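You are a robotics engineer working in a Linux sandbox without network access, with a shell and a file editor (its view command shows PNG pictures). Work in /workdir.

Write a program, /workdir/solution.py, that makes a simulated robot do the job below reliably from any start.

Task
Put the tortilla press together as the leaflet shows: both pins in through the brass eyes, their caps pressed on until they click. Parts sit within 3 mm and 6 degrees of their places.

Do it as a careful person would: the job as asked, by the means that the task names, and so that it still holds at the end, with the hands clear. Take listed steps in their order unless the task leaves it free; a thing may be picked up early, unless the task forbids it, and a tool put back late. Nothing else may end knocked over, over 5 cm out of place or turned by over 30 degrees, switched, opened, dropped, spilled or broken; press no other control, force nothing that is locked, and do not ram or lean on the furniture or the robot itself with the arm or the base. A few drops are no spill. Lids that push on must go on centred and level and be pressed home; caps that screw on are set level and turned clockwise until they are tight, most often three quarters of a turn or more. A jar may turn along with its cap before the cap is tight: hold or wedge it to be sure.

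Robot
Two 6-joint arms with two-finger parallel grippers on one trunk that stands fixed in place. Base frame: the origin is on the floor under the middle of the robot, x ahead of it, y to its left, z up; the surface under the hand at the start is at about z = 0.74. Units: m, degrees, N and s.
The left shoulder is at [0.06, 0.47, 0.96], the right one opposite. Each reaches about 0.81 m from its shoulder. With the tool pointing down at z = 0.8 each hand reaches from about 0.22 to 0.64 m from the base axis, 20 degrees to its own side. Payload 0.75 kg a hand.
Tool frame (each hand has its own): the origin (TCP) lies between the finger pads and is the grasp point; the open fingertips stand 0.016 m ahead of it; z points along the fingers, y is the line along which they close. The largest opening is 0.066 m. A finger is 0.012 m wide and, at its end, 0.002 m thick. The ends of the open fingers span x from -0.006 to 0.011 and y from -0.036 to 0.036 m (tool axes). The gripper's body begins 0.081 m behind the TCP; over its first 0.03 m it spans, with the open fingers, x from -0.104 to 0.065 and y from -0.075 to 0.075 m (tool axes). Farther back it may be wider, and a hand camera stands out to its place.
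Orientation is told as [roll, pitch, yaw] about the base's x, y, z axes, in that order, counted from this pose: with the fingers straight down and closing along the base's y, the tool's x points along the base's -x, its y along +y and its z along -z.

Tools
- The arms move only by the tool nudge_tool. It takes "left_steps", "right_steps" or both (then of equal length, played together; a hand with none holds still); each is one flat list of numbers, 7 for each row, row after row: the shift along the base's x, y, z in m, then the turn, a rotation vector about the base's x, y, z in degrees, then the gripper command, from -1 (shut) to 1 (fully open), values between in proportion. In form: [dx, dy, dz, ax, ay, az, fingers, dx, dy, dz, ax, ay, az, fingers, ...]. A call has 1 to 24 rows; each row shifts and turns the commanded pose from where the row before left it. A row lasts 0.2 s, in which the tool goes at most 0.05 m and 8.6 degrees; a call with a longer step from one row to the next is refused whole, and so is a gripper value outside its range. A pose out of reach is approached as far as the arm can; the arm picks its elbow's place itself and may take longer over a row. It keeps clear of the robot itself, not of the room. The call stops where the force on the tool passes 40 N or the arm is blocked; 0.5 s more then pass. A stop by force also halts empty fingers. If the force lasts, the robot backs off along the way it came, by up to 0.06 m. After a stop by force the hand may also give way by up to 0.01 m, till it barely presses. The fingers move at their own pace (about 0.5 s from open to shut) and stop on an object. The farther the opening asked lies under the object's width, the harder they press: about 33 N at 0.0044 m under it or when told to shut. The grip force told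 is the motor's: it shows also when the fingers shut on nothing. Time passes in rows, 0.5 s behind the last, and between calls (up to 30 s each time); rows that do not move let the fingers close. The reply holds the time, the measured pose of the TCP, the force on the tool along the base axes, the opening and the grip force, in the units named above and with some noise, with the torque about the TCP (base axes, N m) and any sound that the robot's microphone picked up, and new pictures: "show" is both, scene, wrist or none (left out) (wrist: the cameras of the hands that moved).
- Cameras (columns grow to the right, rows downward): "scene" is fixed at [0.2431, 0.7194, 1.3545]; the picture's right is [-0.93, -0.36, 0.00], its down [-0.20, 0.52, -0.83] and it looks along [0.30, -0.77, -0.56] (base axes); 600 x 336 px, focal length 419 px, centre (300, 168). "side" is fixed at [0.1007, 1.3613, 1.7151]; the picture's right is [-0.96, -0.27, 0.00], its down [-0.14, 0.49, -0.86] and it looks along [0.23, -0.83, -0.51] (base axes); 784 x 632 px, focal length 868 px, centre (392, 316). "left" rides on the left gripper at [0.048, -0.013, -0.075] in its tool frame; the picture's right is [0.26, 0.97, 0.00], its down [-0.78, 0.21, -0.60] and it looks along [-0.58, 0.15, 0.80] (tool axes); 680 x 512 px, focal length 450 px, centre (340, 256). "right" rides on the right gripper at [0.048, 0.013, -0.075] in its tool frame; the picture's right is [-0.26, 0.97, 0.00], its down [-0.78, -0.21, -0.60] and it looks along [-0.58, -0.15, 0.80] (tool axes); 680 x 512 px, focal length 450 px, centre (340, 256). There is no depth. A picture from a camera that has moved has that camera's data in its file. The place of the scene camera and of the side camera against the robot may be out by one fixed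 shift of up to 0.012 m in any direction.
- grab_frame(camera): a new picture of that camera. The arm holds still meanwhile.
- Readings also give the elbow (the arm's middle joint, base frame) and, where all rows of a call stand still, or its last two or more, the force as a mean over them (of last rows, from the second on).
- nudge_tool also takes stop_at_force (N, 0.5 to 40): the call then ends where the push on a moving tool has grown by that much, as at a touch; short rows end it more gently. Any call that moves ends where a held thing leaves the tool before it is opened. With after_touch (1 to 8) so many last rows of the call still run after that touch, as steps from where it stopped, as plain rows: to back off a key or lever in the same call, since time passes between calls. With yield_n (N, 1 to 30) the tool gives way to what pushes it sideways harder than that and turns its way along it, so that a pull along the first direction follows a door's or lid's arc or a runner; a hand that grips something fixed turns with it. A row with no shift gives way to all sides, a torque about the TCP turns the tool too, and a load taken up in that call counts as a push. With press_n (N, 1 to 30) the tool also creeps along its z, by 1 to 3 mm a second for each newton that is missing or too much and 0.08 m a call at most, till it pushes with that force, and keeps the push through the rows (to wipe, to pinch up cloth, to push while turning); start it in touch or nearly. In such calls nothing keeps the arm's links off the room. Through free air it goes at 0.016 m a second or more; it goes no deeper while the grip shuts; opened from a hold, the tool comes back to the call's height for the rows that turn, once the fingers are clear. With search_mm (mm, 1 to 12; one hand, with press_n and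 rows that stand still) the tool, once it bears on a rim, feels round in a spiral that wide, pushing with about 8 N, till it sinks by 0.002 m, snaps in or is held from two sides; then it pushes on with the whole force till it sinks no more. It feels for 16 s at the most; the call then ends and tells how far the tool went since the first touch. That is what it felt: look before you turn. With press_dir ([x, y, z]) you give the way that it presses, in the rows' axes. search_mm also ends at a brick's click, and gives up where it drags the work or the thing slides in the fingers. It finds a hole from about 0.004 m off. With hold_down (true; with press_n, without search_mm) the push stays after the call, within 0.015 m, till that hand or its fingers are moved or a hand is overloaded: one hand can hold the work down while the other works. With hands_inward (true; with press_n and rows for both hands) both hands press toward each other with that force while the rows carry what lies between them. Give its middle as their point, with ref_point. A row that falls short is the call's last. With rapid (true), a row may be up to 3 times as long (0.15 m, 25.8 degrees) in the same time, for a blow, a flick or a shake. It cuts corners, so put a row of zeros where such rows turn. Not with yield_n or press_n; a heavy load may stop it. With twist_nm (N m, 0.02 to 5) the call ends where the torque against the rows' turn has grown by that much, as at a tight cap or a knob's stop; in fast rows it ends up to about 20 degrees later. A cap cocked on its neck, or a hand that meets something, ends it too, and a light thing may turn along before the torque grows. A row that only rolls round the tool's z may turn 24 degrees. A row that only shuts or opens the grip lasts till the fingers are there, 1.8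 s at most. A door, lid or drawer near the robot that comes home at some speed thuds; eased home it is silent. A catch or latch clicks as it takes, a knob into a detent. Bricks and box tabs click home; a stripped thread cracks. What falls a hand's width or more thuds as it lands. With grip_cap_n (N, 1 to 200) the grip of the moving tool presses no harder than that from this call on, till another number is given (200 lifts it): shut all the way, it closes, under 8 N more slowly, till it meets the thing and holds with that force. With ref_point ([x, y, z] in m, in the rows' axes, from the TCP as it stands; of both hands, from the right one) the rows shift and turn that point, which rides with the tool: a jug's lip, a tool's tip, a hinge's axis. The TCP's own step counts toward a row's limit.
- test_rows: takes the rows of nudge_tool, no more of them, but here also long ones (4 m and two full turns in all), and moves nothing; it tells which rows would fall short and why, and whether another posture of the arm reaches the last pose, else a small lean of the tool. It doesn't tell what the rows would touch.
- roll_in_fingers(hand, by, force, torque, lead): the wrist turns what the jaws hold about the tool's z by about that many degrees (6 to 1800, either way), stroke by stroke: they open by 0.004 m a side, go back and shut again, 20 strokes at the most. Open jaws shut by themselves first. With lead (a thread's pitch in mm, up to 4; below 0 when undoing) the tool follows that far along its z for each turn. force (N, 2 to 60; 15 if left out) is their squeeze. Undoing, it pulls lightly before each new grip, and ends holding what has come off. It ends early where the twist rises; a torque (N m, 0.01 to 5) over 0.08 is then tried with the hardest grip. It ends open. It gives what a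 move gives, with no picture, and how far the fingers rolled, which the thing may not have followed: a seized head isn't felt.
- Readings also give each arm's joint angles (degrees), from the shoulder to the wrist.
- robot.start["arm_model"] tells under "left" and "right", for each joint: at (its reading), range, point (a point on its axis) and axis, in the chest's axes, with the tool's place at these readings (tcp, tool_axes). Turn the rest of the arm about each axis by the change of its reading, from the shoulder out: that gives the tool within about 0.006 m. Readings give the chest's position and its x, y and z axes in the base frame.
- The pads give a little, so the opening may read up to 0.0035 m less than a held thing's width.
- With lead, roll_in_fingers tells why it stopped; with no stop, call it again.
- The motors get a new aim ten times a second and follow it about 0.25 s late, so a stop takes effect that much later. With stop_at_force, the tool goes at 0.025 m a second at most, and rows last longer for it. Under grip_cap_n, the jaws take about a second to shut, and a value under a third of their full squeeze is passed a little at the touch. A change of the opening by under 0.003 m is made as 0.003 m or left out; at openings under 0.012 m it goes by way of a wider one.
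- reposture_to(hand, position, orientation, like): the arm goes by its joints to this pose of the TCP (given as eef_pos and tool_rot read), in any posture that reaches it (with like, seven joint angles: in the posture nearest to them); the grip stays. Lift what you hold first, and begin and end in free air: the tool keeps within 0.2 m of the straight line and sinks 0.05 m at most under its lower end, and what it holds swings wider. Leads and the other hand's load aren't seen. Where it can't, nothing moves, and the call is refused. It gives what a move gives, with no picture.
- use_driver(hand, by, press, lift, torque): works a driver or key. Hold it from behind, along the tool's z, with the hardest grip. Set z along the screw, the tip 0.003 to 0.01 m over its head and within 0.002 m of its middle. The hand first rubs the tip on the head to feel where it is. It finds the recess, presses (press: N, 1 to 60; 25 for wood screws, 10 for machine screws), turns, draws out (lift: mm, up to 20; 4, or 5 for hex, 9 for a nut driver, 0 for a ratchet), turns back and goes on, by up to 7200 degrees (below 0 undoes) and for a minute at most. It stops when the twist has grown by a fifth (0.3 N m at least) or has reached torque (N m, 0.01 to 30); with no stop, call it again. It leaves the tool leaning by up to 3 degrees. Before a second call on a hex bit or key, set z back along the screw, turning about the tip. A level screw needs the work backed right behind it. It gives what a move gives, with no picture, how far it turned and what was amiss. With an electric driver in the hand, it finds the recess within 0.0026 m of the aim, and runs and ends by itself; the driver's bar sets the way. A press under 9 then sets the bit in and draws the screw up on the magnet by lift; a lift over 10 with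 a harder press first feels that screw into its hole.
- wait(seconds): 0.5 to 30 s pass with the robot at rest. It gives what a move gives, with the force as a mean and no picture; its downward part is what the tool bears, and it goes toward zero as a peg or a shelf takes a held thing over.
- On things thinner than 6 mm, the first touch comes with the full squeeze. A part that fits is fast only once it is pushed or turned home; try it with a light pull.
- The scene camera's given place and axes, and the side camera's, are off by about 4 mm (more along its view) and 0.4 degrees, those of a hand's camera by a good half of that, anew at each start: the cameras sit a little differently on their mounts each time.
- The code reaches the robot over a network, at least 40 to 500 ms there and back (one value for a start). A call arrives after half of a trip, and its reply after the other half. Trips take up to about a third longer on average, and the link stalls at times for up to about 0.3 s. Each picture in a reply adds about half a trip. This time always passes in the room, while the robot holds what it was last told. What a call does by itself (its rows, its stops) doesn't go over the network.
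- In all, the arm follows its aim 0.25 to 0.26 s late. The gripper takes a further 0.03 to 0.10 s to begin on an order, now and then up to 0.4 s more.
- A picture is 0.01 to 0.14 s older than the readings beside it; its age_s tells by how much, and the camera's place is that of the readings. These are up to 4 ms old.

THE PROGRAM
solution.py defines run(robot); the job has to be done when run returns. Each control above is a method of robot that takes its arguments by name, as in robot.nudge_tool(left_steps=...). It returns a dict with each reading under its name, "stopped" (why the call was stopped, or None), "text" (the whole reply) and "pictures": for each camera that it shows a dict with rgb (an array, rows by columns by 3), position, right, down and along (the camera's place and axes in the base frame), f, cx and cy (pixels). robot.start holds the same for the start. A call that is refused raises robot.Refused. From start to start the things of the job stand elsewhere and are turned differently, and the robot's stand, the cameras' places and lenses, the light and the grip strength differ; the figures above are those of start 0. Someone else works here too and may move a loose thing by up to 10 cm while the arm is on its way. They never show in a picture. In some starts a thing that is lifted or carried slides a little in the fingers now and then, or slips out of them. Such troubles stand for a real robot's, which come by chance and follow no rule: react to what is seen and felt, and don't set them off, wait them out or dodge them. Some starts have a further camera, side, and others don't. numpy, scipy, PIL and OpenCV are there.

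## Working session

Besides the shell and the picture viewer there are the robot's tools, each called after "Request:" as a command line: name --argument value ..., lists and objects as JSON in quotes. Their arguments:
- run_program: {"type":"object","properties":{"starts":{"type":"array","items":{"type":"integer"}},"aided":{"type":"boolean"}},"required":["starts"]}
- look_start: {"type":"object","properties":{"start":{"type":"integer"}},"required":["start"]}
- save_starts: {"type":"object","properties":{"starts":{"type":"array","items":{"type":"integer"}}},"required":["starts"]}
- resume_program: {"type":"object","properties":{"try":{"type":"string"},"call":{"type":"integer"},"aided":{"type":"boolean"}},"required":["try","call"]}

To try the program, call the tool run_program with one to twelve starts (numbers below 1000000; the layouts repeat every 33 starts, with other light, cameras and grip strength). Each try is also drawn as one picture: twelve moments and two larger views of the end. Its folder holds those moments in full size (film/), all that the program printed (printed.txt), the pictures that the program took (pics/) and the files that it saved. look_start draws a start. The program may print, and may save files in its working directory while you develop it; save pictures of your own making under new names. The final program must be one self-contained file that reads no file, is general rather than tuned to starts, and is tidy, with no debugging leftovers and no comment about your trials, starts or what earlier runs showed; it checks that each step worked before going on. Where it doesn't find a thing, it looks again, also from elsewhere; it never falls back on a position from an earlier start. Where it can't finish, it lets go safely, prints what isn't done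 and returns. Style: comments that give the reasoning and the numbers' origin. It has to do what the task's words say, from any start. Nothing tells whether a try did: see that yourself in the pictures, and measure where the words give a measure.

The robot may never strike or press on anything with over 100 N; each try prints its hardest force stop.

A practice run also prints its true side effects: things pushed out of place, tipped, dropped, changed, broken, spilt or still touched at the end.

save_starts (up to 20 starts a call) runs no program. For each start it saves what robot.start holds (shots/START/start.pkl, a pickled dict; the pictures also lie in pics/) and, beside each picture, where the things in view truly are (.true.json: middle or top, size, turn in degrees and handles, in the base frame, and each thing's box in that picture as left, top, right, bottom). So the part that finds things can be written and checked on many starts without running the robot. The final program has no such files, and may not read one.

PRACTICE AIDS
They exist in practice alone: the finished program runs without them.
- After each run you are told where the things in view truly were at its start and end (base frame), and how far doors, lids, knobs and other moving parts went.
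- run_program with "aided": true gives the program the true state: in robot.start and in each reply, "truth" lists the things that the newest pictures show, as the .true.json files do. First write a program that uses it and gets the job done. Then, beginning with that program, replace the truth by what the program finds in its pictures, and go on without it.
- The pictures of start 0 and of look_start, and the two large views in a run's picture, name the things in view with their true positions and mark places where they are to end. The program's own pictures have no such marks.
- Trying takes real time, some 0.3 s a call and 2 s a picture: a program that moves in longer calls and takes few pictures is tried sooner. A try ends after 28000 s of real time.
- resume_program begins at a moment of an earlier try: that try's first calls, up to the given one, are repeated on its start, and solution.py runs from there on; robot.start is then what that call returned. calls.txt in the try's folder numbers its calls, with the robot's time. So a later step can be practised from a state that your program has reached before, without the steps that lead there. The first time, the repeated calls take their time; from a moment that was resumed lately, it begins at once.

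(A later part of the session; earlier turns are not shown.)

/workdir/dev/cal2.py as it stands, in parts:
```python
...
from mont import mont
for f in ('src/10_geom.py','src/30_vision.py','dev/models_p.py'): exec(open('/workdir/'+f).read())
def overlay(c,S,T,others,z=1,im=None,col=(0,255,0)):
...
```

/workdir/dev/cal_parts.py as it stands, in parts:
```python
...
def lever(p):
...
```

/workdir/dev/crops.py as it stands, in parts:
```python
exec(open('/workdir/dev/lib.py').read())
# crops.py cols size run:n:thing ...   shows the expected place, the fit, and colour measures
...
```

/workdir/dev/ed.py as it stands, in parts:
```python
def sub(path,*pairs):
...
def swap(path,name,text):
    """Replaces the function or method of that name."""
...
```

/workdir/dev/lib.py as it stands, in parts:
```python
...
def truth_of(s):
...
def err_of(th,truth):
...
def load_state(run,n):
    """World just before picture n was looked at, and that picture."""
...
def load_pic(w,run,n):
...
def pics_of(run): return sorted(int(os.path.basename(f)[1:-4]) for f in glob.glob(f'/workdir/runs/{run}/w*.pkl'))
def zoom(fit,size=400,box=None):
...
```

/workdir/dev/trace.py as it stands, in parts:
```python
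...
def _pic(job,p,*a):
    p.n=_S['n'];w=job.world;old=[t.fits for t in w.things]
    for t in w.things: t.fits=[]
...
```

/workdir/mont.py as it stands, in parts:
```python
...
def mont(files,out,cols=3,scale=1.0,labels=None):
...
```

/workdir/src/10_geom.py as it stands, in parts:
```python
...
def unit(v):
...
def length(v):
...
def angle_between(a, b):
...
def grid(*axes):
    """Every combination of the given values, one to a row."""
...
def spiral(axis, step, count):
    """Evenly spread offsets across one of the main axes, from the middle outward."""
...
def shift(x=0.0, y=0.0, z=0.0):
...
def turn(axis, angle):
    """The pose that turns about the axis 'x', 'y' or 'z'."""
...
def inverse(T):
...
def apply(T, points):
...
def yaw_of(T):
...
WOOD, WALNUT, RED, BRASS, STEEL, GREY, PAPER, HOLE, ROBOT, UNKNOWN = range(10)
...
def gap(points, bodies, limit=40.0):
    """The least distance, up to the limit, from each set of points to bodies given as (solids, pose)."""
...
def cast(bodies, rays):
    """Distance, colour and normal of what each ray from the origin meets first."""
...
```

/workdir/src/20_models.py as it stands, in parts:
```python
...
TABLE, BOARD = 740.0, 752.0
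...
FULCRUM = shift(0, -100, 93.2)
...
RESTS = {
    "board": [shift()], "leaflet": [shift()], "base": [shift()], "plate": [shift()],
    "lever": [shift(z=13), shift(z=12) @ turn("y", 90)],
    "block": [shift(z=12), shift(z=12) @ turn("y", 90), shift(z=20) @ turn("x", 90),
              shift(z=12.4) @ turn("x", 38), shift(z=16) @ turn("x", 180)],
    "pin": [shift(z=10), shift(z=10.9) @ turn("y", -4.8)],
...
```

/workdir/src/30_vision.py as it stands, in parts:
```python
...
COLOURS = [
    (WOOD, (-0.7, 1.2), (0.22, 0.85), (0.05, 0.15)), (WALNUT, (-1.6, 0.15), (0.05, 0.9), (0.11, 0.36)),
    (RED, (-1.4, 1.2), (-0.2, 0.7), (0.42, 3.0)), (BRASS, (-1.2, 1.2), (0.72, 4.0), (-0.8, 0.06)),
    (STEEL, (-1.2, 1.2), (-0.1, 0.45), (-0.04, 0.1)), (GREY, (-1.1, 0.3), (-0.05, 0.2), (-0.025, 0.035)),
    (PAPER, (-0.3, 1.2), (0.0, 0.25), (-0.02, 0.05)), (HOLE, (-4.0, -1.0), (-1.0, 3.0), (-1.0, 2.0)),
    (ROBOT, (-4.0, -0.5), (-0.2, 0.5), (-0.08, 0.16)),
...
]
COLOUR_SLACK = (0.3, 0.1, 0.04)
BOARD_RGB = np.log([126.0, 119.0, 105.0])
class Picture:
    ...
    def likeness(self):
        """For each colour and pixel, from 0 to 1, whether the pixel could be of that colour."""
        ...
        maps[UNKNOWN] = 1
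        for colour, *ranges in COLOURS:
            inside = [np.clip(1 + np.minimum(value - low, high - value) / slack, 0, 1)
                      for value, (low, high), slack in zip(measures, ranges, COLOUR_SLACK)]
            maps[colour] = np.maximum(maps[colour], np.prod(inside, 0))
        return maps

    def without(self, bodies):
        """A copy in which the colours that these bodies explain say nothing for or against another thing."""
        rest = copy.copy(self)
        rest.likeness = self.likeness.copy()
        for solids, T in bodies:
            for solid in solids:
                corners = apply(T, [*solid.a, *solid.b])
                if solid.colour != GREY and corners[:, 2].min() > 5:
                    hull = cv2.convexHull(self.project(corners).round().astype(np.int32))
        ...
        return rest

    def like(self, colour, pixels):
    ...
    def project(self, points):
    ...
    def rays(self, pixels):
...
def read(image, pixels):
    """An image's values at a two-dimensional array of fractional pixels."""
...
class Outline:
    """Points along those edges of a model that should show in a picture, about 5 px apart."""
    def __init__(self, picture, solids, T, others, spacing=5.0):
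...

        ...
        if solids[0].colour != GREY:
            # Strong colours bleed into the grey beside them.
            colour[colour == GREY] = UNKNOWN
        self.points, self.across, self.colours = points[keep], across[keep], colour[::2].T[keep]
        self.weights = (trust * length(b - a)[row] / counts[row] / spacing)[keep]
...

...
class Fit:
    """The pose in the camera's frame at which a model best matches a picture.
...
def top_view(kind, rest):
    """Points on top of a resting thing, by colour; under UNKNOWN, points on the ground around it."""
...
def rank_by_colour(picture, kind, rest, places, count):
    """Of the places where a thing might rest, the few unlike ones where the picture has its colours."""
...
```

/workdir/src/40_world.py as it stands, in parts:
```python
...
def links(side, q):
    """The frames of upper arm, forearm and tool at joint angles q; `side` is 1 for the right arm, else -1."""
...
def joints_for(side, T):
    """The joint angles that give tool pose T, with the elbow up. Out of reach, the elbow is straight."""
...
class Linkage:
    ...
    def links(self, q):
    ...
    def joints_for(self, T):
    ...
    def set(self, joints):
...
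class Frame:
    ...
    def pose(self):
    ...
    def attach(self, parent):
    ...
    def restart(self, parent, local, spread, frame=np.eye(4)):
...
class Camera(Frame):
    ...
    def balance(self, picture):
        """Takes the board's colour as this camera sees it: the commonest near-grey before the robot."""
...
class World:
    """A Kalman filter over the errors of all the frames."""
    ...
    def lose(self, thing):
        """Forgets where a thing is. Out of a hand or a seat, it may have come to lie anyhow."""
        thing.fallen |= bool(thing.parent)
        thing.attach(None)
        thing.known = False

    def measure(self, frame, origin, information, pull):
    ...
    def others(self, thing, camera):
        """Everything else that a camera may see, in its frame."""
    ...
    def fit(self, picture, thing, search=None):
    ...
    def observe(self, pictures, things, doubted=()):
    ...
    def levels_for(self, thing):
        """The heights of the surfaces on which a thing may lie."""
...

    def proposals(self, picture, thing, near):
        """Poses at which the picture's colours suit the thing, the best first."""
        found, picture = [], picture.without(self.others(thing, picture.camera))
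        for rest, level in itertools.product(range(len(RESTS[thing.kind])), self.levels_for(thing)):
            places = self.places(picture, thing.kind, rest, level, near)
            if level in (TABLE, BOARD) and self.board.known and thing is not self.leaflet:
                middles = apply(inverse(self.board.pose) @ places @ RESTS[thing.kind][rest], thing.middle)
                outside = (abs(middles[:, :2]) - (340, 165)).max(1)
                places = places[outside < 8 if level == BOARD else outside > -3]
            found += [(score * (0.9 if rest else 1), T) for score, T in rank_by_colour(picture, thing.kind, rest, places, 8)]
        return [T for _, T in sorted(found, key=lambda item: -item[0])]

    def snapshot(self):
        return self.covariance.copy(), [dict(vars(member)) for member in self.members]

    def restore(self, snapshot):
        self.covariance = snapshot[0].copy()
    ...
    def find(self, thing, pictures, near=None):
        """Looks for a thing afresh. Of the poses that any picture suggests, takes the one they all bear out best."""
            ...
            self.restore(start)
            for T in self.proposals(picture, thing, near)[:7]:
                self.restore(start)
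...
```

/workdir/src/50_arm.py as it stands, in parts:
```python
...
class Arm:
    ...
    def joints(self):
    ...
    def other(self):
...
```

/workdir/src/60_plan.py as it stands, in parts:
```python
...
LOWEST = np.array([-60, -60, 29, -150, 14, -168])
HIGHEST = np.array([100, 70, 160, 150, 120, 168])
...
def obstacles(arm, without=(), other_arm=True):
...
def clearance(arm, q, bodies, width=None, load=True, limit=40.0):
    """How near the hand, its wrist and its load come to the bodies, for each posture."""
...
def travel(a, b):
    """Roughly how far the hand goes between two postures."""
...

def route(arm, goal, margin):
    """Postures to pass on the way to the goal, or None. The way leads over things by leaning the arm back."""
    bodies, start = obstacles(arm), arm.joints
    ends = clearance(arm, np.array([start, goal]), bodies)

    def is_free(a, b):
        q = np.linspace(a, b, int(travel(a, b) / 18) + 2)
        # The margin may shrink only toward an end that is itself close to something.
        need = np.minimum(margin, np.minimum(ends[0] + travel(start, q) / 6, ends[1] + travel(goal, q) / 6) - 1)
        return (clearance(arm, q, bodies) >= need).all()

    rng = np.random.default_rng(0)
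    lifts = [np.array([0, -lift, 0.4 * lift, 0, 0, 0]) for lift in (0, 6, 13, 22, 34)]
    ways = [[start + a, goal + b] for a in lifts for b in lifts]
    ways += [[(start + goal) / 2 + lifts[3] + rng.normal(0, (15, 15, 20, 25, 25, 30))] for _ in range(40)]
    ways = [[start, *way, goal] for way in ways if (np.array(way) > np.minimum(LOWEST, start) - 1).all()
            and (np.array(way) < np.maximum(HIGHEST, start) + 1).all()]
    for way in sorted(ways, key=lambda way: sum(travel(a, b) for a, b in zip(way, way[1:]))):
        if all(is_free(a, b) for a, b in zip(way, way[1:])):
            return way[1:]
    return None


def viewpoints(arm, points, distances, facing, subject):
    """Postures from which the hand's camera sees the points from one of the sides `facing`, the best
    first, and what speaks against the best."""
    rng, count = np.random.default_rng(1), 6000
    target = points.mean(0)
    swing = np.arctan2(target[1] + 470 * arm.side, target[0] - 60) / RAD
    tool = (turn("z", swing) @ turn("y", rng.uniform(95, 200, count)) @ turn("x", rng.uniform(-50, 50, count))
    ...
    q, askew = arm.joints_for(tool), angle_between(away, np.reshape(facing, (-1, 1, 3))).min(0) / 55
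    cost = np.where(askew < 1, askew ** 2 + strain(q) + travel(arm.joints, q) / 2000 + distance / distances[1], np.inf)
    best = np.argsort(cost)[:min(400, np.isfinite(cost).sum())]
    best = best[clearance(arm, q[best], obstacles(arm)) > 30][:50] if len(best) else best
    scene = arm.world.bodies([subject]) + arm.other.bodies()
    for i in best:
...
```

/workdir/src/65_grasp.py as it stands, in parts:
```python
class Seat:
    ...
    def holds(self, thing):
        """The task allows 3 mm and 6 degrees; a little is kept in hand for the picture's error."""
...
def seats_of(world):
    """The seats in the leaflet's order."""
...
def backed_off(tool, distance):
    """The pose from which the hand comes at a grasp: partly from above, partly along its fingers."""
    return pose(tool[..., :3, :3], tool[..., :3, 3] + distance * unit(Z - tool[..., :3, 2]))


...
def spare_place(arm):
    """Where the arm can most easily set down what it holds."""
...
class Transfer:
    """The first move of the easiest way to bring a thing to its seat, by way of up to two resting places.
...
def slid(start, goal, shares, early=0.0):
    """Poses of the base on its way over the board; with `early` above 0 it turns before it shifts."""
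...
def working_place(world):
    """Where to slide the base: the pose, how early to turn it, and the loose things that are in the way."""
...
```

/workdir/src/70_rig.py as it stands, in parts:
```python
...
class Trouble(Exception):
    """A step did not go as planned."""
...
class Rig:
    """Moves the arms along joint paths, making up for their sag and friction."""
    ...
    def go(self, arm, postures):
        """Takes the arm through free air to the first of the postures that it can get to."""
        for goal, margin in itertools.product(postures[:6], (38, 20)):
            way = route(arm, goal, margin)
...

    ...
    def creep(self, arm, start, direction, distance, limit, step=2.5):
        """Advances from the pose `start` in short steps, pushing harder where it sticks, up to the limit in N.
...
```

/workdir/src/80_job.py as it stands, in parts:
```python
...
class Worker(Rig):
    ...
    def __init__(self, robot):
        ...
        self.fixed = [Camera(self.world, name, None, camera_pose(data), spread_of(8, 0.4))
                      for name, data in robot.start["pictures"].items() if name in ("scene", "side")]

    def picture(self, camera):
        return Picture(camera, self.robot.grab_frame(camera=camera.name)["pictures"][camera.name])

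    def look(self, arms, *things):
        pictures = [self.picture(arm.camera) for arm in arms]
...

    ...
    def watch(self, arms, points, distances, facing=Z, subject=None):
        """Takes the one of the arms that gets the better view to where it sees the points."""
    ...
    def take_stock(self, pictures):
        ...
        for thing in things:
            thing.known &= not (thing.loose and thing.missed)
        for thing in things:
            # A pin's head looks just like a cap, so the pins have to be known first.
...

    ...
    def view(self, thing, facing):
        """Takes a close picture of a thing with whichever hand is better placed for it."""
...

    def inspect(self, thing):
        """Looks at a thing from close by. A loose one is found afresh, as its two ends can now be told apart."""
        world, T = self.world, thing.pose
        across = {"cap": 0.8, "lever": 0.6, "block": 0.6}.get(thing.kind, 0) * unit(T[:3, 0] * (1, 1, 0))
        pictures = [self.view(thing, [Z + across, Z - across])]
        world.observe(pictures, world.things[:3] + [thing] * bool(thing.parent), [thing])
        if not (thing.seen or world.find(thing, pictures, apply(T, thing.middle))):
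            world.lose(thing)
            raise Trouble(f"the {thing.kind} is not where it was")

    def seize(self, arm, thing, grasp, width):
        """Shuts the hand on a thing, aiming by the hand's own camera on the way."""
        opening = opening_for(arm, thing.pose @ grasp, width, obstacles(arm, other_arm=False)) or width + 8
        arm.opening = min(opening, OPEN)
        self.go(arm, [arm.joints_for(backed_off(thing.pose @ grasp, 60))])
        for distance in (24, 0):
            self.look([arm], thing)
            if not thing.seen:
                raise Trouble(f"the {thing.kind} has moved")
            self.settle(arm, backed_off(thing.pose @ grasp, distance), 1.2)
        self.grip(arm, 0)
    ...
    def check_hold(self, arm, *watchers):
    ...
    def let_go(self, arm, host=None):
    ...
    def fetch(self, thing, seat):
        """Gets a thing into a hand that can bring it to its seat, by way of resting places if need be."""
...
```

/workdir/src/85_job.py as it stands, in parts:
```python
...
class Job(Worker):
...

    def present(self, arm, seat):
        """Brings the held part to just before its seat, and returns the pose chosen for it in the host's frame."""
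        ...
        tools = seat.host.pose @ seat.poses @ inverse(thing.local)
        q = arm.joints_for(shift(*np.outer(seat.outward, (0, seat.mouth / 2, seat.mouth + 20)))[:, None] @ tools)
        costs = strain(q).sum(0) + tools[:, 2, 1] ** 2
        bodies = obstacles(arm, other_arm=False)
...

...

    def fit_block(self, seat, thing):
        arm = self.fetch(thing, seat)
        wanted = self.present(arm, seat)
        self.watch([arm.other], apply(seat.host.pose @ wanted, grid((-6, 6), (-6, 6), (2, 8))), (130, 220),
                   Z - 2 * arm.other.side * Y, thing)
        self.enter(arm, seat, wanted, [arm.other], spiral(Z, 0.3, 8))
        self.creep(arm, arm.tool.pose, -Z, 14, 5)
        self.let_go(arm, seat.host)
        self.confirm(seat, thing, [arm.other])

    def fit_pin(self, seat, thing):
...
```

View /workdir/tmp/m1.png

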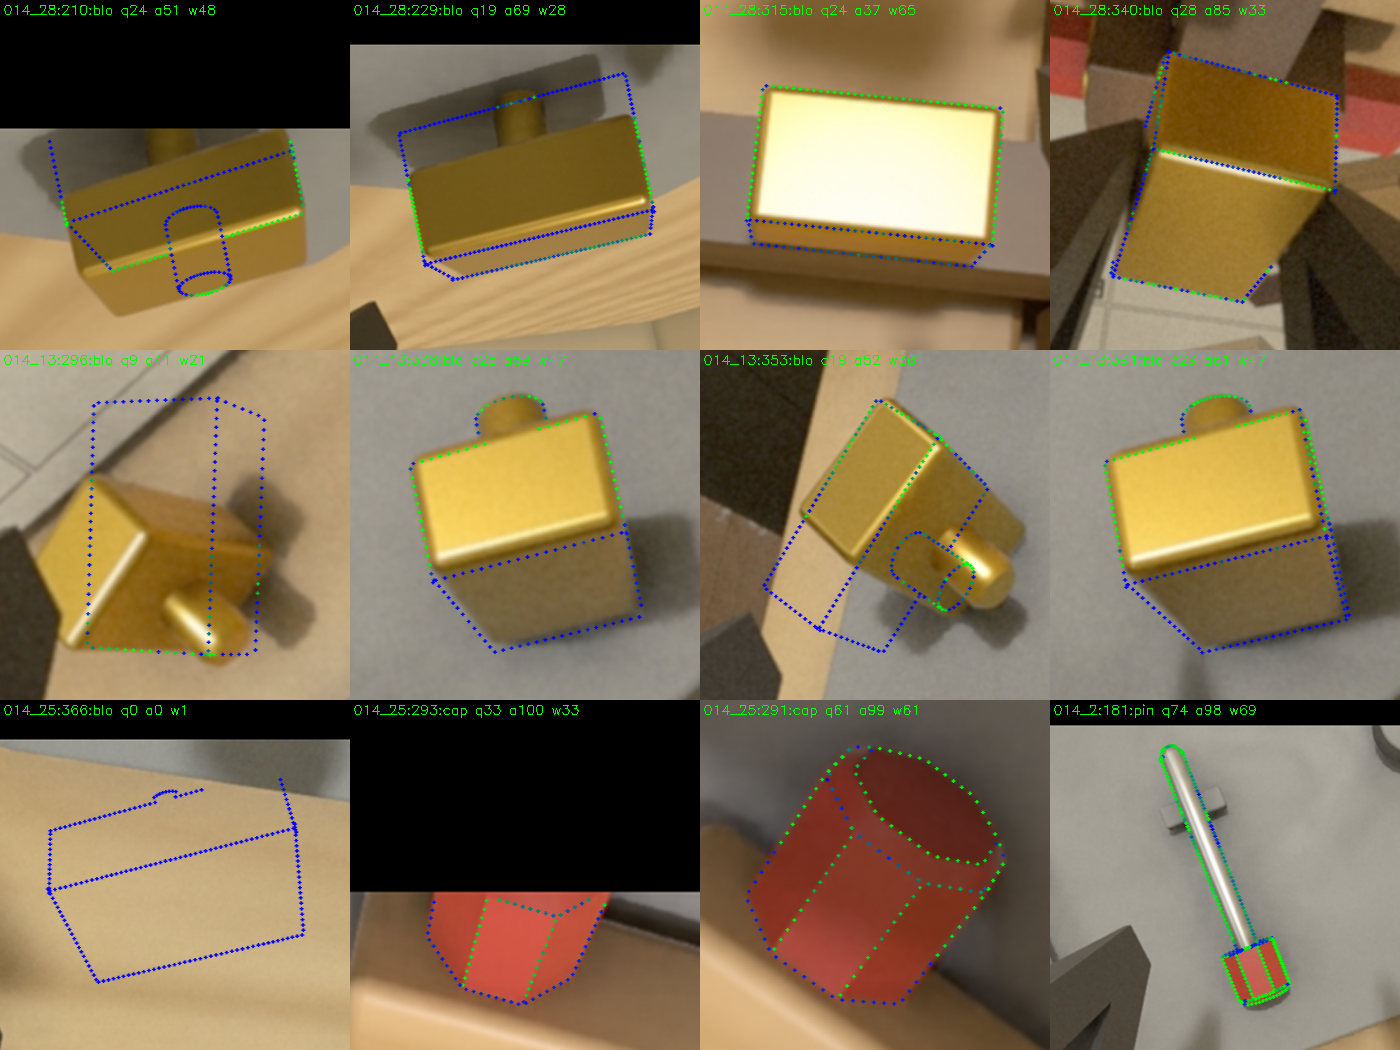

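```bash
cd /workdir && cat > dev/dbgfind.py <<'E'
exec(open('/workdir/dev/lib.py').read())
run,n,i=sys.argv[1].split(':');run=run.replace('_','_start');w,p=load_state(run,int(n));th=w.things[int(i)]
p.camera.balance(p);w.observe([p],[t for t in w.things[:3] if t is not th]);print([(t.kind,apply(t.pose,t.middle).round()) for t in w.things[5:] if t.known])
near=apply(th.pose,th.middle) if th.known else None
of=World.fit
def f(s,pic,t,search=None):
    r=of(s,pic,t,search);T=pic.camera.pose@r.pose;print(apply(t.pose,t.middle).round(),'%.0f'%yaw_of(t.pose),t.pose[2,:3],'->',apply(T,t.middle).round(),'%.0f'%yaw_of(T),'q%.2f w%.2f'%(r.quality,getattr(r,'weakest',0)));return r
World.fit=f
print(w.find(th,[p],near))
E
export OMP_NUM_THREADS=1; python3 dev/dbgfind.py 014_2:181:6;python3 dev/dbgfind.py 014_2:9:6; python3 - <<'E'
exec(open('/workdir/dev/lib.py').read())
w,p=load_state('014_start2',181);print(np.exp(p.camera.grey));th=w.pins[0];f=w.fit(p,th)
g=top_view('pin',0)
for c in g:
    px=p.project(apply(f.pose@shift(z=-10),g[c]));print(c,len(px),p.like(c if c!=9 else RED,px).mean())
E
```

```text
[('block', array([ 603., -274.,  765.])), ('pin', array([ 480., -301.,  762.])), ('cap', array([332., 142., 762.]))]
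[ 532. -333.  803.] 180 [0. 0. 1.] -> [ 521. -336.  803.] -180 q0.12 w0.04
[ 456. -330.  803.] 0 [0. 0. 1.] -> [ 447. -337.  803.] 1 q0.20 w0.09
[ 459. -319.  803.] -22 [0. 0. 1.] -> [ 451. -312.  803.] -31 q0.10 w0.12
[ 458. -348.  803.] 23 [0. 0. 1.] -> [ 448. -352.  803.] 22 q0.12 w0.11
[ 463. -353.  803.] 38 [0. 0. 1.] -> [ 453. -357.  803.] 40 q0.13 w0.13
[ 531. -323.  803.] -165 [0. 0. 1.] -> [ 521. -334.  803.] -176 q0.09 w0.05
[ 455. -333.  801.] 0 [0.08 0.   1.  ] -> [ 446. -339.  801.] 4 q0.17 w0.09
False
[('block', array([ 605., -276.,  766.]))]
[ 368. -329.  778.] -8 [0. 0. 1.] -> [ 370. -328.  778.] -11 q0.29 w0.14
[ 373. -332.  762.] -15 [0. 0. 1.] -> [ 375. -326.  762.] -26 q0.32 w0.13
[ 403. -385.  750.] 82 [0. 0. 1.] -> [ 410. -383.  750.] 89 q0.39 w0.09
[ 413. -385.  750.] 98 [0. 0. 1.] -> [ 417. -382.  750.] 99 q0.37 w0.12
[ 431. -363.  778.] 135 [0. 0. 1.] -> [ 440. -361.  778.] 143 q0.14 w0.13
[ 438. -355.  778.] 150 [0. 0. 1.] -> [ 437. -354.  777.] 151 q0.14 w0.11
[ 498. -384.  750.] 105 [0. 0. 1.] -> [ 490. -382.  750.] 91 q0.36 w0.07
False
[141.49 136.4  122.69]
2 40 0.0
4 40 1.0
9 24 0.0
```

```bash
cd /workdir && cat > tmp/b1.py <<'E'
exec(open('/workdir/dev/lib.py').read())
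out=[]
for run in ('014_start28','014_start13','014_start25','014_start2'):
  for l in open(f'runs/{run}/trace.txt'):
    if 'seen' in l and 'blo:' in l:
      for n in eval(l[l.index('['):l.index(']')+1]):
        w,p=load_state(run,n);w.observe([p],w.things[:3]);f=w.fit(p,w.block)
        if f.size>50 and f.weakest>.3:
            px=grid(range(2,678,2),range(2,510,2)).astype(float);r=p.rays(px);D,c,N=cast([(f.solids[:1],f.pose)],r);k=np.isfinite(D);px,r,D,N=px[k],r[k],D[k],N[k]
            k=D<cast(f.others,r)[0];px,N=px[k],N[k]
            for nn in np.unique(N.round(3),axis=0):
                q=px[length(N-nn)<.01]
                if len(q)>80:
                    r,g,b=np.median(read(p.logs,q[None])[0]-p.camera.grey,0)
                    if p.like(BRASS,q).mean()<.7: out.append((r,g-b,r-g-(g-b)/3))
out=np.array(out);print(' '.join('%.1f/%.2f/%.2f'%tuple(o) for o in out[np.argsort(out[:,1])]))
E
export OMP_NUM_THREADS=1; python3 tmp/b1.py; dev/tr 014_start28 200 312 | grep -E 'block|blo:' | sed 's/| top plate [^|]*//' | cut -c1-130 | grep -E 'seen|find'
```

```text
0.8/0.11/-0.09 -1.1/0.28/0.05 -0.5/0.41/0.04 -0.5/0.45/0.03 -0.3/0.45/0.04 -0.3/0.46/0.05 -1.1/0.47/0.05 -0.3/0.48/0.03 -0.1/0.49/0.04 -0.4/0.52/0.05 -0.3/0.53/0.04 -0.6/0.53/0.04 -0.1/0.53/0.06 0.1/0.56/0.04 -0.5/0.56/0.04 0.7/0.58/-0.14 0.0/0.58/0.04 -0.5/0.61/0.14 0.7/0.62/-0.13 -1.0/0.62/0.20 -0.8/0.62/0.07 0.8/0.68/-0.17 0.0/0.69/0.13 -0.2/0.70/0.03 0.0/0.71/0.04 0.0/0.72/0.13 -0.9/0.77/-0.00 -0.4/0.84/0.02 -0.7/0.99/0.09 0.0/1.15/0.05 0.1/1.22/0.06 -0.6/1.38/0.15 -0.6/1.42/0.12
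 206 find block True [478.5 -294.8 766.] -42 [-0 -0 -1.] [(51, 88)]
 210 seen [210] blo:r19/79 
 215 seen [215] bas:r73/274 pla:r81/189 boa:r75/148 lev:r86/107 lea:r74/80 blo:r47/38 pin:r60/36 pin:r62/39 cap:r73/28 | hinge pin
 217 seen [217] bas:r89/84 pla:r78/25 boa:r77/170 lev:r80/168 lea:r46/23 blo:r53/33 pin:r65/70 
 224 find block True [493.2 -299.1 764.2] -26 [-1 -0 -0.] [(51, 85)]
 227 seen [227] blo:r57/65 
 229 seen [229] blo:r17/119 
 234 seen [234] bas:r73/277 pla:r79/189 boa:r74/147 lev:r86/107 lea:r72/81 blo:r51/35 pin:r54/36 pin:r33/48 cap:r68/28 | hinge pin
 236 seen [236] bas:r89/87 pla:r77/25 boa:r76/172 lev:r78/168 lea:r44/23 blo:r49/32 
 243 find block True [492.8 -298.8 764.2] 101 [-1 -0 0.] [(61, 91)]
 246 seen [246] blo:r54/66 
 248 seen [248] blo:r14/117 
 253 seen [253] bas:r76/275 pla:r80/189 boa:r75/147 lev:r86/107 lea:r72/82 blo:r52/34 pin:r65/36 pin:r21/47 cap:r73/28 | hinge pin
 255 seen [255] bas:r88/85 pla:r74/25 boa:r76/170 lev:r81/169 lea:r44/24 blo:r46/32 
 262 find block True [484 -294.2 765.5] -42 [0 0 1.] [(52, 84)]
 265 seen [265] blo:r74/78 
 271 seen [271] blo:r65/102 
 277 seen [277] blo:r80/90 slip [-0 -0 0.3 -0.2 2.7 -0.2]
 282 seen [281, 282] bas:r57/92,l52/134 pla:r85/149,l83/258 blo:r60/91,l18/76 | wear block [1.7 -0 29.3] 0.6 slip [-0 0 0 -0.4 3 -
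 286 seen [285, 286] bas:r58/83,l52/129 pla:r83/138,l79/223 blo:r60/89,l37/74 | wear block [-0.1 -0.2 14.7] 0.9 slip [0.3 0.1 -0.5
 302 seen [301, 302] bas:r59/75,l57/129 pla:r80/142,l82/192 blo:r62/90,l35/65 | wear block [-0.2 -0.3 3.5] 0.3 slip [0.4 0.1 -0.6 
```

```bash
cd /workdir && cat > tmp/r1.py <<'E'
exec(open('/workdir/dev/lib.py').read())
def job_of(run,n):
    w,p=load_state(run,n);j=Job.__new__(Job);j.world=w;j.arms=w.arms;j.seats=seats_of(w)
    def follow(ways,*a):
        for arm,way in ways.items(): print('  way',len(way),'%.0f'%sum(travel(a,b) for a,b in zip([arm.joints,*way],way)),'direct %.0f'%travel(arm.joints,way[-1]));arm.linkage.set(way[-1])
    j.follow=follow;return j,w
og=Rig.go
def go(s,arm,ps):
    t=time.time()
    try: og(s,arm,ps)
    except Trouble:
        print(' FAIL',arm.name,len(ps),arm.joints.round())
        for q in [arm.joints,*ps[:2]]: print('   ',q.round(),[(i,int(c)) for i,b in enumerate(obstacles(arm)) if (c:=clearance(arm,q,[b]))<39])
    print('  %.1fs'%(time.time()-t))
Rig.go=go
j,w=job_of('014_start6',33);a=j.arms[1];j.go(a,[a.joints_for(shift(z=40)@spare_place(a)@inverse(w.lever.local))])
j,w=job_of('014_start11',137);j.present(j.arms[0],j.seats[0])
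for run,n in(('014_start2',375),('014_start25',448)):
    j,w=job_of(run,n);s=j.seats[4];wanted=j.present(j.arms[1],s);bore=w.base.pose@FULCRUM
    j.watch([j.arms[0]], apply(bore, grid((-31, -13, 13, 31), (-10, 10), (14, 30))), (150, 240), Z, w.lever);print(j.arms[0].joints,j.arms[0].camera.pose[:3,3]-bore[:3,3])
E
export OMP_NUM_THREADS=1; python3 tmp/r1.py
```

```text
  way 3 36 direct 36
  0.0s
 FAIL left 1 [25. 53. 55.  4. 45. -8.]
    [25. 53. 55.  4. 45. -8.] [(0, 21), (1, 32)]
    [ 58.  51.  54. -29.  62.  69.] [(0, 3)]
  1.7s
  way 3 752 direct 656
  0.1s
 FAIL left 0 [  5. -29. 113.   0.  85.  -0.]
    [  5. -29. 113.   0.  85.  -0.] []
  0.0s
[  4.79 -29.42 112.84   0.38  85.28  -0.43] [-72.05 457.49 305.04]
  way 3 694 direct 590
  0.1s
 FAIL left 0 [  4. -29. 112.   0.  85.  -1.]
    [  4. -29. 112.   0.  85.  -1.] []
  0.0s
[  4.42 -29.27 112.39   0.22  85.27  -0.59] [-81.44 447.37 307.24]
```

```bash
cd /workdir && python3 - <<'E'
import sys;sys.path.insert(0,'dev')
from ed import *
swap('src/60_plan.py','route','''
def route(arm, goal, margin):
    """Postures to pass on the way to the goal, or None. The way leads over things."""
    bodies, start = obstacles(arm), arm.joints
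    ends = clearance(arm, np.array([start, goal]), bodies)

    def above(q):
        tool = links(arm.side, q)[2]
        home = unit((60, -470 * arm.side, 0) - tool[:3, 3] * (1, 1, 0))
        lifts = np.array([(45, 0), (40, 40), (100, 15), (100, 100), (180, 60), (200, 170)]) @ np.array([Z, home])
        return [q, q + (0, -13, 5, 0, 0, 0), *joints_for(arm.side, shift(*lifts.T) @ tool)]

    @functools.lru_cache(maxsize=None)
    def is_free(a, b):
        a, b = np.array(a), np.array(b)
        q = np.linspace(a, b, int(travel(a, b) / 18) + 2)
        # The margin may shrink only toward an end that is itself close to something.
        need = np.minimum(ends[0] + travel(start, q) * margin / 220, ends[1] + travel(goal, q) * margin / 220) - 2
        inside = (b > np.minimum(LOWEST, start) - 3).all() and (b < np.maximum(HIGHEST, start) + 1).all()
        return inside and (clearance(arm, q, bodies) >= np.minimum(need, margin)).all()

    ways = [[start, a, b, goal] for a in above(start) for b in above(goal)]
    detours = np.random.default_rng(0).normal((0, -25, 20, 0, 0, 0), (18, 15, 20, 25, 25, 40), (len(ways), 6))
    ways += [[start, a, (a + b) / 2 + detour, b, goal] for (_, a, b, _), detour in zip(ways, detours)]
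    for way in sorted(ways, key=lambda way: travel(np.array(way[:-1]), np.array(way[1:])).sum()):
        if all(is_free(tuple(a), tuple(b)) for a, b in zip(way, way[1:])):
            return way[1:]
    return None
''')
sub('src/60_plan.py',"""    best = np.argsort(cost)[:min(400, np.isfinite(cost).sum())]
    best = best[clearance(arm, q[best], obstacles(arm)) > 30][:50] if len(best) else best
""","""    order, best = np.argsort(cost)[:np.isfinite(cost).sum()], np.zeros(0, int)
    while len(order) and len(best) < 50:
        some, order = order[:200], order[200:]
        best = np.r_[best, some[clearance(arm, q[some], obstacles(arm)) > 30]][:50]
""","askew ** 2 + strain","2 * askew ** 2 + strain")
sub('src/70_rig.py',"for goal, margin in itertools.product(postures[:6], (38, 20)):","for margin, goal in itertools.product((36, 20, 8), postures[:4]):")
sub('src/65_grasp.py','partly from above, partly along its fingers','along its fingers, and a little from above',"unit(Z - tool[..., :3, 2])","unit(0.35 * Z - tool[..., :3, 2])")
sub('src/85_job.py',"def present(self, arm, seat):","def present(self, arm, seat, aside=np.zeros(3)):",
"""        q = arm.joints_for(shift(*np.outer(seat.outward, (0, seat.mouth / 2, seat.mouth + 20)))[:, None] @ tools)
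""","""        offsets = np.outer((0, seat.mouth / 2, seat.mouth + 20), seat.out) + np.outer((0, 0, 1), aside)
        q = arm.joints_for(shift(*seat.host.pose[:3, :3] @ offsets.T)[:, None] @ tools)
""")
swap('src/85_job.py','fit_bar','''
    def oversee(self, arm, points, lean):
        """Has the free hand watch these points from its own side, if it can get a view of them."""
        try:
            return [self.watch([arm.other], points, (140, 280), Z - lean * arm.other.side * Y, arm.held)]
        except Trouble:
            return []

    def fit_bar(self, seat, thing):
        arm = self.fetch(thing, seat)
        bore = apply(seat.poses[0], seat.lead)
        wall = np.sign(bore[1]) * Y
        # The plate clears the other fork by only 3 mm, so it is first brought down a little way off.
        wanted = self.present(arm, seat, 14 * wall * (thing is self.world.plate))
        watchers = self.oversee(arm, apply(seat.host.pose, bore + grid((-31, -13, 13, 31), (-10, 10), (14, 30))), 0.2)
        self.enter(arm, seat, wanted, watchers, np.outer((0, 0, 0.7, -0.7, 1.4, -1.4), X) - 1.2 * wall)
        self.creep(arm, arm.tool.pose, -Z, 30, 2.4)
        self.check_hold(arm, *watchers)
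        # With its round end against the fork's back wall, its bore is in line with the eye.
        self.creep(arm, arm.tool.pose, seat.host.pose[:3, :3] @ wall, 5, 1)
        self.let_go(arm, seat.host)
        self.confirm(seat, thing, [arm, *watchers])
''')
swap('src/85_job.py','fit_block','''
    def fit_block(self, seat, thing):
        arm = self.fetch(thing, seat)
        wanted = self.present(arm, seat)
        watchers = self.oversee(arm, apply(seat.host.pose @ wanted, grid((-6, 6), (-6, 6), (2, 8))), 2)
        self.enter(arm, seat, wanted, watchers, spiral(Z, 0.3, 8))
        self.creep(arm, arm.tool.pose, -Z, 14, 5)
        self.let_go(arm, seat.host)
        self.confirm(seat, thing, [arm, *watchers])
''')
sub('src/30_vision.py',
"""COLOUR_SLACK =""","""# Brass also mirrors the lamp, the board or the wood, and then looks much like them.
MIRRORED = [(BRASS, (0.5, 1.2), (-0.2, 0.3), (-0.3, 0.0)), (BRASS, (-1.1, 0.3), (0.35, 0.8), (-0.2, 0.055)),
            (BRASS, (-1.4, 0.3), (0.9, 4.0), (0.0, 0.2))]
COLOUR_SLACK =""",
"""        for colour, *ranges in COLOURS:
""","""        for entry in COLOURS + MIRRORED:
            colour, *ranges = entry
""","np.prod(inside, 0))","np.prod(inside, 0) * (0.75 if entry in MIRRORED else 1))",
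"""        rest.likeness = self.likeness.copy()
""","""        rest.likeness = self.likeness.copy()
        # Steel has the board's colour; what tells it apart is that it is nowhere even.
        slope = np.hypot(*np.gradient(cv2.GaussianBlur(self.tone[..., 1], (0, 0), 1.2)))
        rest.likeness[STEEL] *= np.clip(cv2.dilate(slope, np.ones((5, 5))) / 0.035, 0, 1)
""",
'''    def without(self, bodies):
        """A copy in which the colours that these bodies explain say nothing for or against another thing."""''',
'''    def for_search(self, bodies):
        """A copy in which the colours that these bodies explain say nothing for or against another thing."""''',
"""            # Strong colours bleed into the grey beside them.
            colour[colour == GREY] = UNKNOWN
""","""            # Strong colours bleed into what is beside them.
            colour[~np.isin(colour, [solid.colour for solid in solids])] = UNKNOWN
""")
sub('src/40_world.py',"picture.without(","picture.for_search(",
'''        """Forgets where a thing is. Out of a hand or a seat, it may have come to lie anyhow."""
        thing.fallen |= bool(thing.parent)
        thing.attach(None)
        thing.known = False
''','''        """Forgets where a thing is. It may have come to lie anyhow."""
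        thing.attach(None)
        thing.known, thing.fallen = False, thing is not self.base
''')
sub('src/80_job.py',"""if name in ("scene", "side")]
""","""if name in ("scene", "side")]
        self.earlier = Camera(self.world, "earlier", None, shift(), np.zeros(6))
""",
"""    def look(self""","""    def keep(self, picture):
        \"\"\"Ties a hand's picture to where it was taken, so that it stays of use when the hand moves on.\"\"\"
        self.earlier.restart(picture.camera, shift(), np.zeros(6))
        self.earlier.attach(None)
        self.earlier.grey, picture.camera = picture.camera.grey, self.earlier

    def look(self""",
"""            thing.known &= not (thing.loose and thing.missed)
""","""            if thing.loose and thing.missed:
                world.lose(thing)
""")
swap('src/80_job.py','inspect','''
    def inspect(self, thing):
        """Looks at a thing from close by. A loose one is found afresh, as its two ends can now be told apart."""
        world, middle = self.world, apply(thing.pose, thing.middle)
        across = {"cap": 0.8, "lever": 0.6}.get(thing.kind, 0) * unit(thing.pose[:3, 0] * (1, 1, 0))
        pictures, facing = [], [Z + across, Z - across]
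        for second in (False, True):
            pictures.append(self.view(thing, facing))
            world.observe(pictures[-1:], world.things[:3] + [thing] * bool(thing.parent), [thing])
            # From one side alone, the block's ways of lying look alike, and a fallen thing's height is unsure.
            telling = second or not (thing.fallen or thing is world.block)
            if (thing.seen and not thing.fallen) or (telling and world.find(thing, pictures, middle)):
                return
            sides = apply(turn("z", np.arange(0, 360, 30)), (1.3, 0, 1))
            facing = sides[angle_between(sides, pictures[0].camera.pose[:3, 3] - middle) > 50]
            if not second:
                self.keep(pictures[0])
        world.lose(thing)
        raise Trouble(f"the {thing.kind} is not where it was")
''')
sub('dev/trace.py',"p.n=_S['n'];w=job.world","p.n=_S['n'];p.name=p.camera.name;w=job.world")
E
export OMP_NUM_THREADS=1; sed -i 's/(150, 240), Z, w.lever/(140, 280), Z+.2*Y, w.lever/; s/j.present(j.arms\[0\],j.seats\[0\])/j.present(j.arms[0],j.seats[0],14*Y)/' tmp/r1.py; cat >> tmp/r1.py <<'E'
for run,n0,n in(('014_start6',21,33),('014_start25',43,55)):
    n0=max(k for k in pics_of(run) if k<=n0);j,w=job_of(run,n0);w.observe([load_pic(w,run,n0)],w.things);g,e,_=working_place(w);w.reserved=[(w.base.solids[:1], T) for T in slid(w.base.pose, g, np.linspace(0, 1, 7), e)]
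    pl=Transfer(w,w.lever,j.seats[4],g).place;print(pl[:3,3],yaw_of(pl))
    j,w=job_of(run,n);a=j.arms[1];j.go(a,[a.joints_for(shift(z=40)@pl@inverse(w.lever.local))])
E
python3 tmp/r1.py;  python3 dev/dbgfind.py 014_2:181:6 | tail -8 | sed -n '1,3p;$p';python3 dev/dbgfind.py 014_2:9:6| tail -8 | sed -n '1,3p;$p'; for a in 014_28:206:5 014_28:224:5 014_13:296:5 014_13:353:5; do echo $a; python3 dev/dbgfind.py $a | grep -e '->' | sort -t q -k2 -r | head -2; done
```

```text
  way 3 36 direct 36
  0.0s
  way 3 637 direct 418
  0.2s
  way 3 745 direct 656
  0.1s
  way 3 607 direct 607
  0.0s
[ 45.41   2.27 119.72  71.53  43.72  62.08] [-45.75 124.21 218.05]
  way 3 687 direct 590
  0.1s
  way 3 551 direct 551
  0.0s
[30.58 18.42 91.89 50.56 83.4  15.46] [  6.31 174.36 218.64]
[ 221.13 -194.77  766.26] -118.61452762650278
  way 3 811 direct 654
  0.3s
[ 322.82 -194.87  765.69] -179.4216887240887
  way 3 215 direct 50
  0.0s
[ 495. -293.  803.] -90 [0. 0. 1.] -> [ 483. -299.  804.] -88 q0.26 w0.26
[ 531. -327.  803.] -165 [0. 0. 1.] -> [ 521. -334.  802.] -177 q0.12 w0.06
[ 505. -295.  803.] -105 [0. 0. 1.] -> [ 489. -295.  803.] -97 q0.22 w0.27
False
[ 407. -297.  778.] -90 [0. 0. 1.] -> [ 405. -299.  776.] -87 q0.69 w0.63
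[ 411. -301.  762.] -90 [0. 0. 1.] -> [ 408. -305.  762.] -87 q0.74 w0.67
[ 479. -296.  778.] -90 [0. 0. 1.] -> [ 477. -298.  777.] -87 q0.62 w0.60
True
014_28:206:5
[ 475. -294.  766.] -45 [ 0.  0. -1.] -> [ 478. -295.  766.] -42 q0.55 w0.57
[ 474. -294.  766.] 135 [ 0.  0. -1.] -> [ 478. -295.  766.] 138 q0.54 w0.57
014_28:224:5
[ 483. -290.  766.] -45 [0. 0. 1.] -> [ 485. -292.  765.] -42 q0.74 w0.83
[ 481. -290.  766.] 135 [0. 0. 1.] -> [ 485. -292.  765.] 138 q0.74 w0.82
014_13:296:5
[ 702. -174.  760.] 0 [0. 1. 0.] -> [ 710. -168.  757.] -8 q0.34 w0.44
[ 705. -175.  754.] 135 [0. 0. 1.] -> [ 710. -170.  755.] 141 q0.32 w0.41
014_13:353:5
[ 376. -168.  772.] -112 [0. 1. 0.] -> [ 374. -166.  770.] -119 q0.73 w0.79
[ 382. -170.  772.] 68 [0. 1. 0.] -> [ 365. -161.  770.] 60 q0.50 w0.53
```

```bash
cd /workdir && python3 - <<'E'
import sys;sys.path.insert(0,'dev')
from ed import *
swap('src/40_world.py','proposals','''
    def proposals(self, picture, thing, near):
        """Poses at which the picture's colours suit the thing, the best and most varied first."""
        found, picture = [], picture.for_search(self.others(thing, picture.camera))
        for rest, level in itertools.product(range(len(RESTS[thing.kind])), self.levels_for(thing)):
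            places = self.places(picture, thing.kind, rest, level, near)
            if self.board.known and thing is not self.leaflet:
                # Something has to bear the thing, and nothing to be in its way.
                feet = apply(places @ RESTS[thing.kind][rest], [thing.middle]) * (1, 1, 0) + level * Z
                overhang = 8 + 0.4 * np.ptp(thing.skin, axis=0).max() * thing.fallen
                borne = level == TABLE or gap(feet, self.bodies(), overhang + 1) < overhang
                places = places[borne & (gap(feet + 6 * Z, self.bodies(), 1) > -3.5)]
            for rank, (score, T) in enumerate(rank_by_colour(picture, thing.kind, rest, places, 8)):
                found.append((score * (0.9 if rest else 1) * 0.96 ** rank, T))
        return [T for _, T in sorted(found, key=lambda item: -item[0])]
''')
sub('src/40_world.py',"self.proposals(picture, thing, near)[:7]","self.proposals(picture, thing, near)[:14 if thing.small or thing.fallen else 7]")
E
export OMP_NUM_THREADS=1; for a in 014_2:181:6 014_2:9:6 014_28:206:5 014_13:296:5 ; do echo $a; python3 dev/dbgfind.py $a | grep -e '->' | sort -t q -k2 -r | head -2; done;  dev/tr 014_start25 0 40 | grep -E 'cap|seen' | cut -c1-110 | head -20
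```

```text
014_2:181:6
[ 489. -309.  760.] -90 [0.08 0.   1.  ] -> [ 482. -302.  761.] -89 q0.69 w0.53
[ 397. -303.  762.] -75 [0. 0. 1.] -> [ 412. -300.  762.] -78 q0.43 w0.43
014_2:9:6
[ 405. -302.  762.] -75 [0. 0. 1.] -> [ 408. -305.  762.] -87 q0.75 w0.68
[ 411. -301.  762.] -90 [0. 0. 1.] -> [ 408. -305.  762.] -87 q0.74 w0.67
014_28:206:5
[ 475. -294.  766.] -45 [ 0.  0. -1.] -> [ 478. -295.  766.] -42 q0.55 w0.57
[ 486. -298.  766.] -22 [0. 0. 1.] -> [ 483. -295.  763.] -42 q0.54 w0.60
014_13:296:5
[ 703. -177.  754.] 135 [0.   0.62 0.79] -> [ 708. -174.  755.] 141 q0.37 w0.48
[ 702. -174.  760.] 0 [0. 1. 0.] -> [ 710. -168.  757.] -8 q0.34 w0.44
 5 seen [4, 5] 
 7 seen [7] bas:r71/276 boa:r64/178 lev:r64/28 lea:r63/78 
 9 seen [9] bas:r87/113 boa:r85/148 lev:r80/56 lea:r98/44 blo:r39/26 
 12 seen [12] bas:l85/252 pla:l72/196 boa:l58/150 lea:l59/106 
 14 seen [14] bas:l76/76 pla:l75/228 boa:l79/119 lea:l55/35 
 17 seen [17] bas:r83/144 boa:r85/101 lev:r86/172 
 19 seen [19] bas:r67/193 boa:r73/146 lea:r22/27 blo:r69/35 
 21 seen [21] bas:r78/27 boa:r80/141 lev:r74/187 
 21 find cap False [0 -0 0.] 0 [0 0 1.] []
 21 find cap False [0 -0 0.] 0 [0 0 1.] []
 23 seen [23] boa:r76/140 lea:r51/23 blo:r57/46 
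 23 find cap False [0 -0 0.] 0 [0 0 1.] []
 23 find cap False [0 -0 0.] 0 [0 0 1.] []
 25 seen [25] boa:r73/118 lev:r87/29 pin:r61/39 pin:r68/87 
 25 find cap False [0 -0 0.] 0 [0 0 1.] []
 25 find cap False [0 -0 0.] 0 [0 0 1.] []
 27 seen [27] boa:r86/111 blo:r53/48 pin:r0/66 pin:r78/15 
 30 seen [30] bas:l86/149 pla:l83/48 boa:l82/102 
 32 seen [32] bas:l81/204 pla:l67/132 boa:l85/106 lea:l79/63 
 34 seen [34] bas:l88/93 pla:l82/141 boa:l79/145 
```

```bash
cd /workdir && cat > dev/t_stock.py <<'E'
exec(open('/workdir/dev/lib.py').read())
# replays the survey pictures of runs with all small things unknown
import collections;C=collections.Counter();t0=time.time();ims=[];labs=[]
for run in sys.argv[2:]:
    run=run.replace('_','_start');s=int(run.split('start')[1]);tr=[x for x in map(truepose,truth_of(s)) if x[0] in('pin','cap','block')]
    end=[int(l.split()[0]) for l in open(f'runs/{run}/trace.txt') if ' seize' in l][0]
    for n in [n for n in pics_of(run) if n<end][2:]:
        w,p=load_state(run,n)
        for t in w.things[5:]: t.known=t.fallen=False
        p.camera.balance(p);w.observe([p],w.things);off=-err_of(w.board,truth_of(s))[0]
        left=list(tr)
        for t in w.things[5:]:
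            if w.find(t,[p]):
                c=[x for x in left if x[0]==t.kind and length(apply(x[1],t.middle)-apply(t.pose,t.middle)-off)<9]
                head=t.kind=='cap' and any(length(x[1][:3,3]-t.pose[:3,3]-off)<14 for x in left if x[0]=='pin')
                if c: left=[x for x in left if x is not c[0]];C[t.kind,'ok']+=1
                elif not head: C[t.kind,'false']+=1;ims.append(zoom(t.fits[0],230));labs.append('F %s:%d q%d w%d'%(run[9:],n,100*t.fits[0].quality,100*t.fits[0].weakest))
        for k,T in left:
            t=[t for t in w.things if t.kind==k][0];T=inverse(p.camera.pose)@shift(*-off)@T;px=p.project(apply(T,t.skin))
            if p.holds(px).all() and Outline(p,t.solids,T,w.others(None,p.camera)[:4]+w.others(None,p.camera)[-4:]).weights.sum()>.8*Outline(p,t.solids,T,[]).weights.sum():
                C[k,'miss']+=1;f=Fit(p,t.solids,T,np.diag([9,9,4,4,4,9.]),w.others(None,p.camera)[:4]);ims.append(zoom(f,230));labs.append('M %s:%d q%d w%d'%(run[9:],n,100*f.quality,100*f.weakest))
print(sorted(C.items()),time.time()-t0)
if ims: mont(ims[:18],sys.argv[1],6,1,labs)
E
export OMP_NUM_THREADS=1; rm -f tmp/m[ab].png; python3 dev/t_stock.py tmp/ma.png 014_25 014_6 014_11 013_19 & python3 dev/t_stock.py tmp/mb.png 014_2 014_13 014_28 013_32 012_4; wait; python3 -c "
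import cv2,numpy as np,glob
cv2.imwrite('tmp/m1.png',np.vstack([cv2.imread(f) for f in glob.glob('tmp/m[ab].png')]));print('OK')"
```

```text
[(('block', 'false'), 4), (('block', 'miss'), 3), (('block', 'ok'), 11), (('cap', 'miss'), 1), (('cap', 'ok'), 14), (('pin', 'false'), 1), (('pin', 'ok'), 23)] 68.08882927894592
[(('block', 'false'), 3), (('block', 'miss'), 1), (('block', 'ok'), 10), (('cap', 'miss'), 2), (('cap', 'ok'), 9), (('pin', 'false'), 5), (('pin', 'ok'), 20)] 73.66401362419128
OK
```

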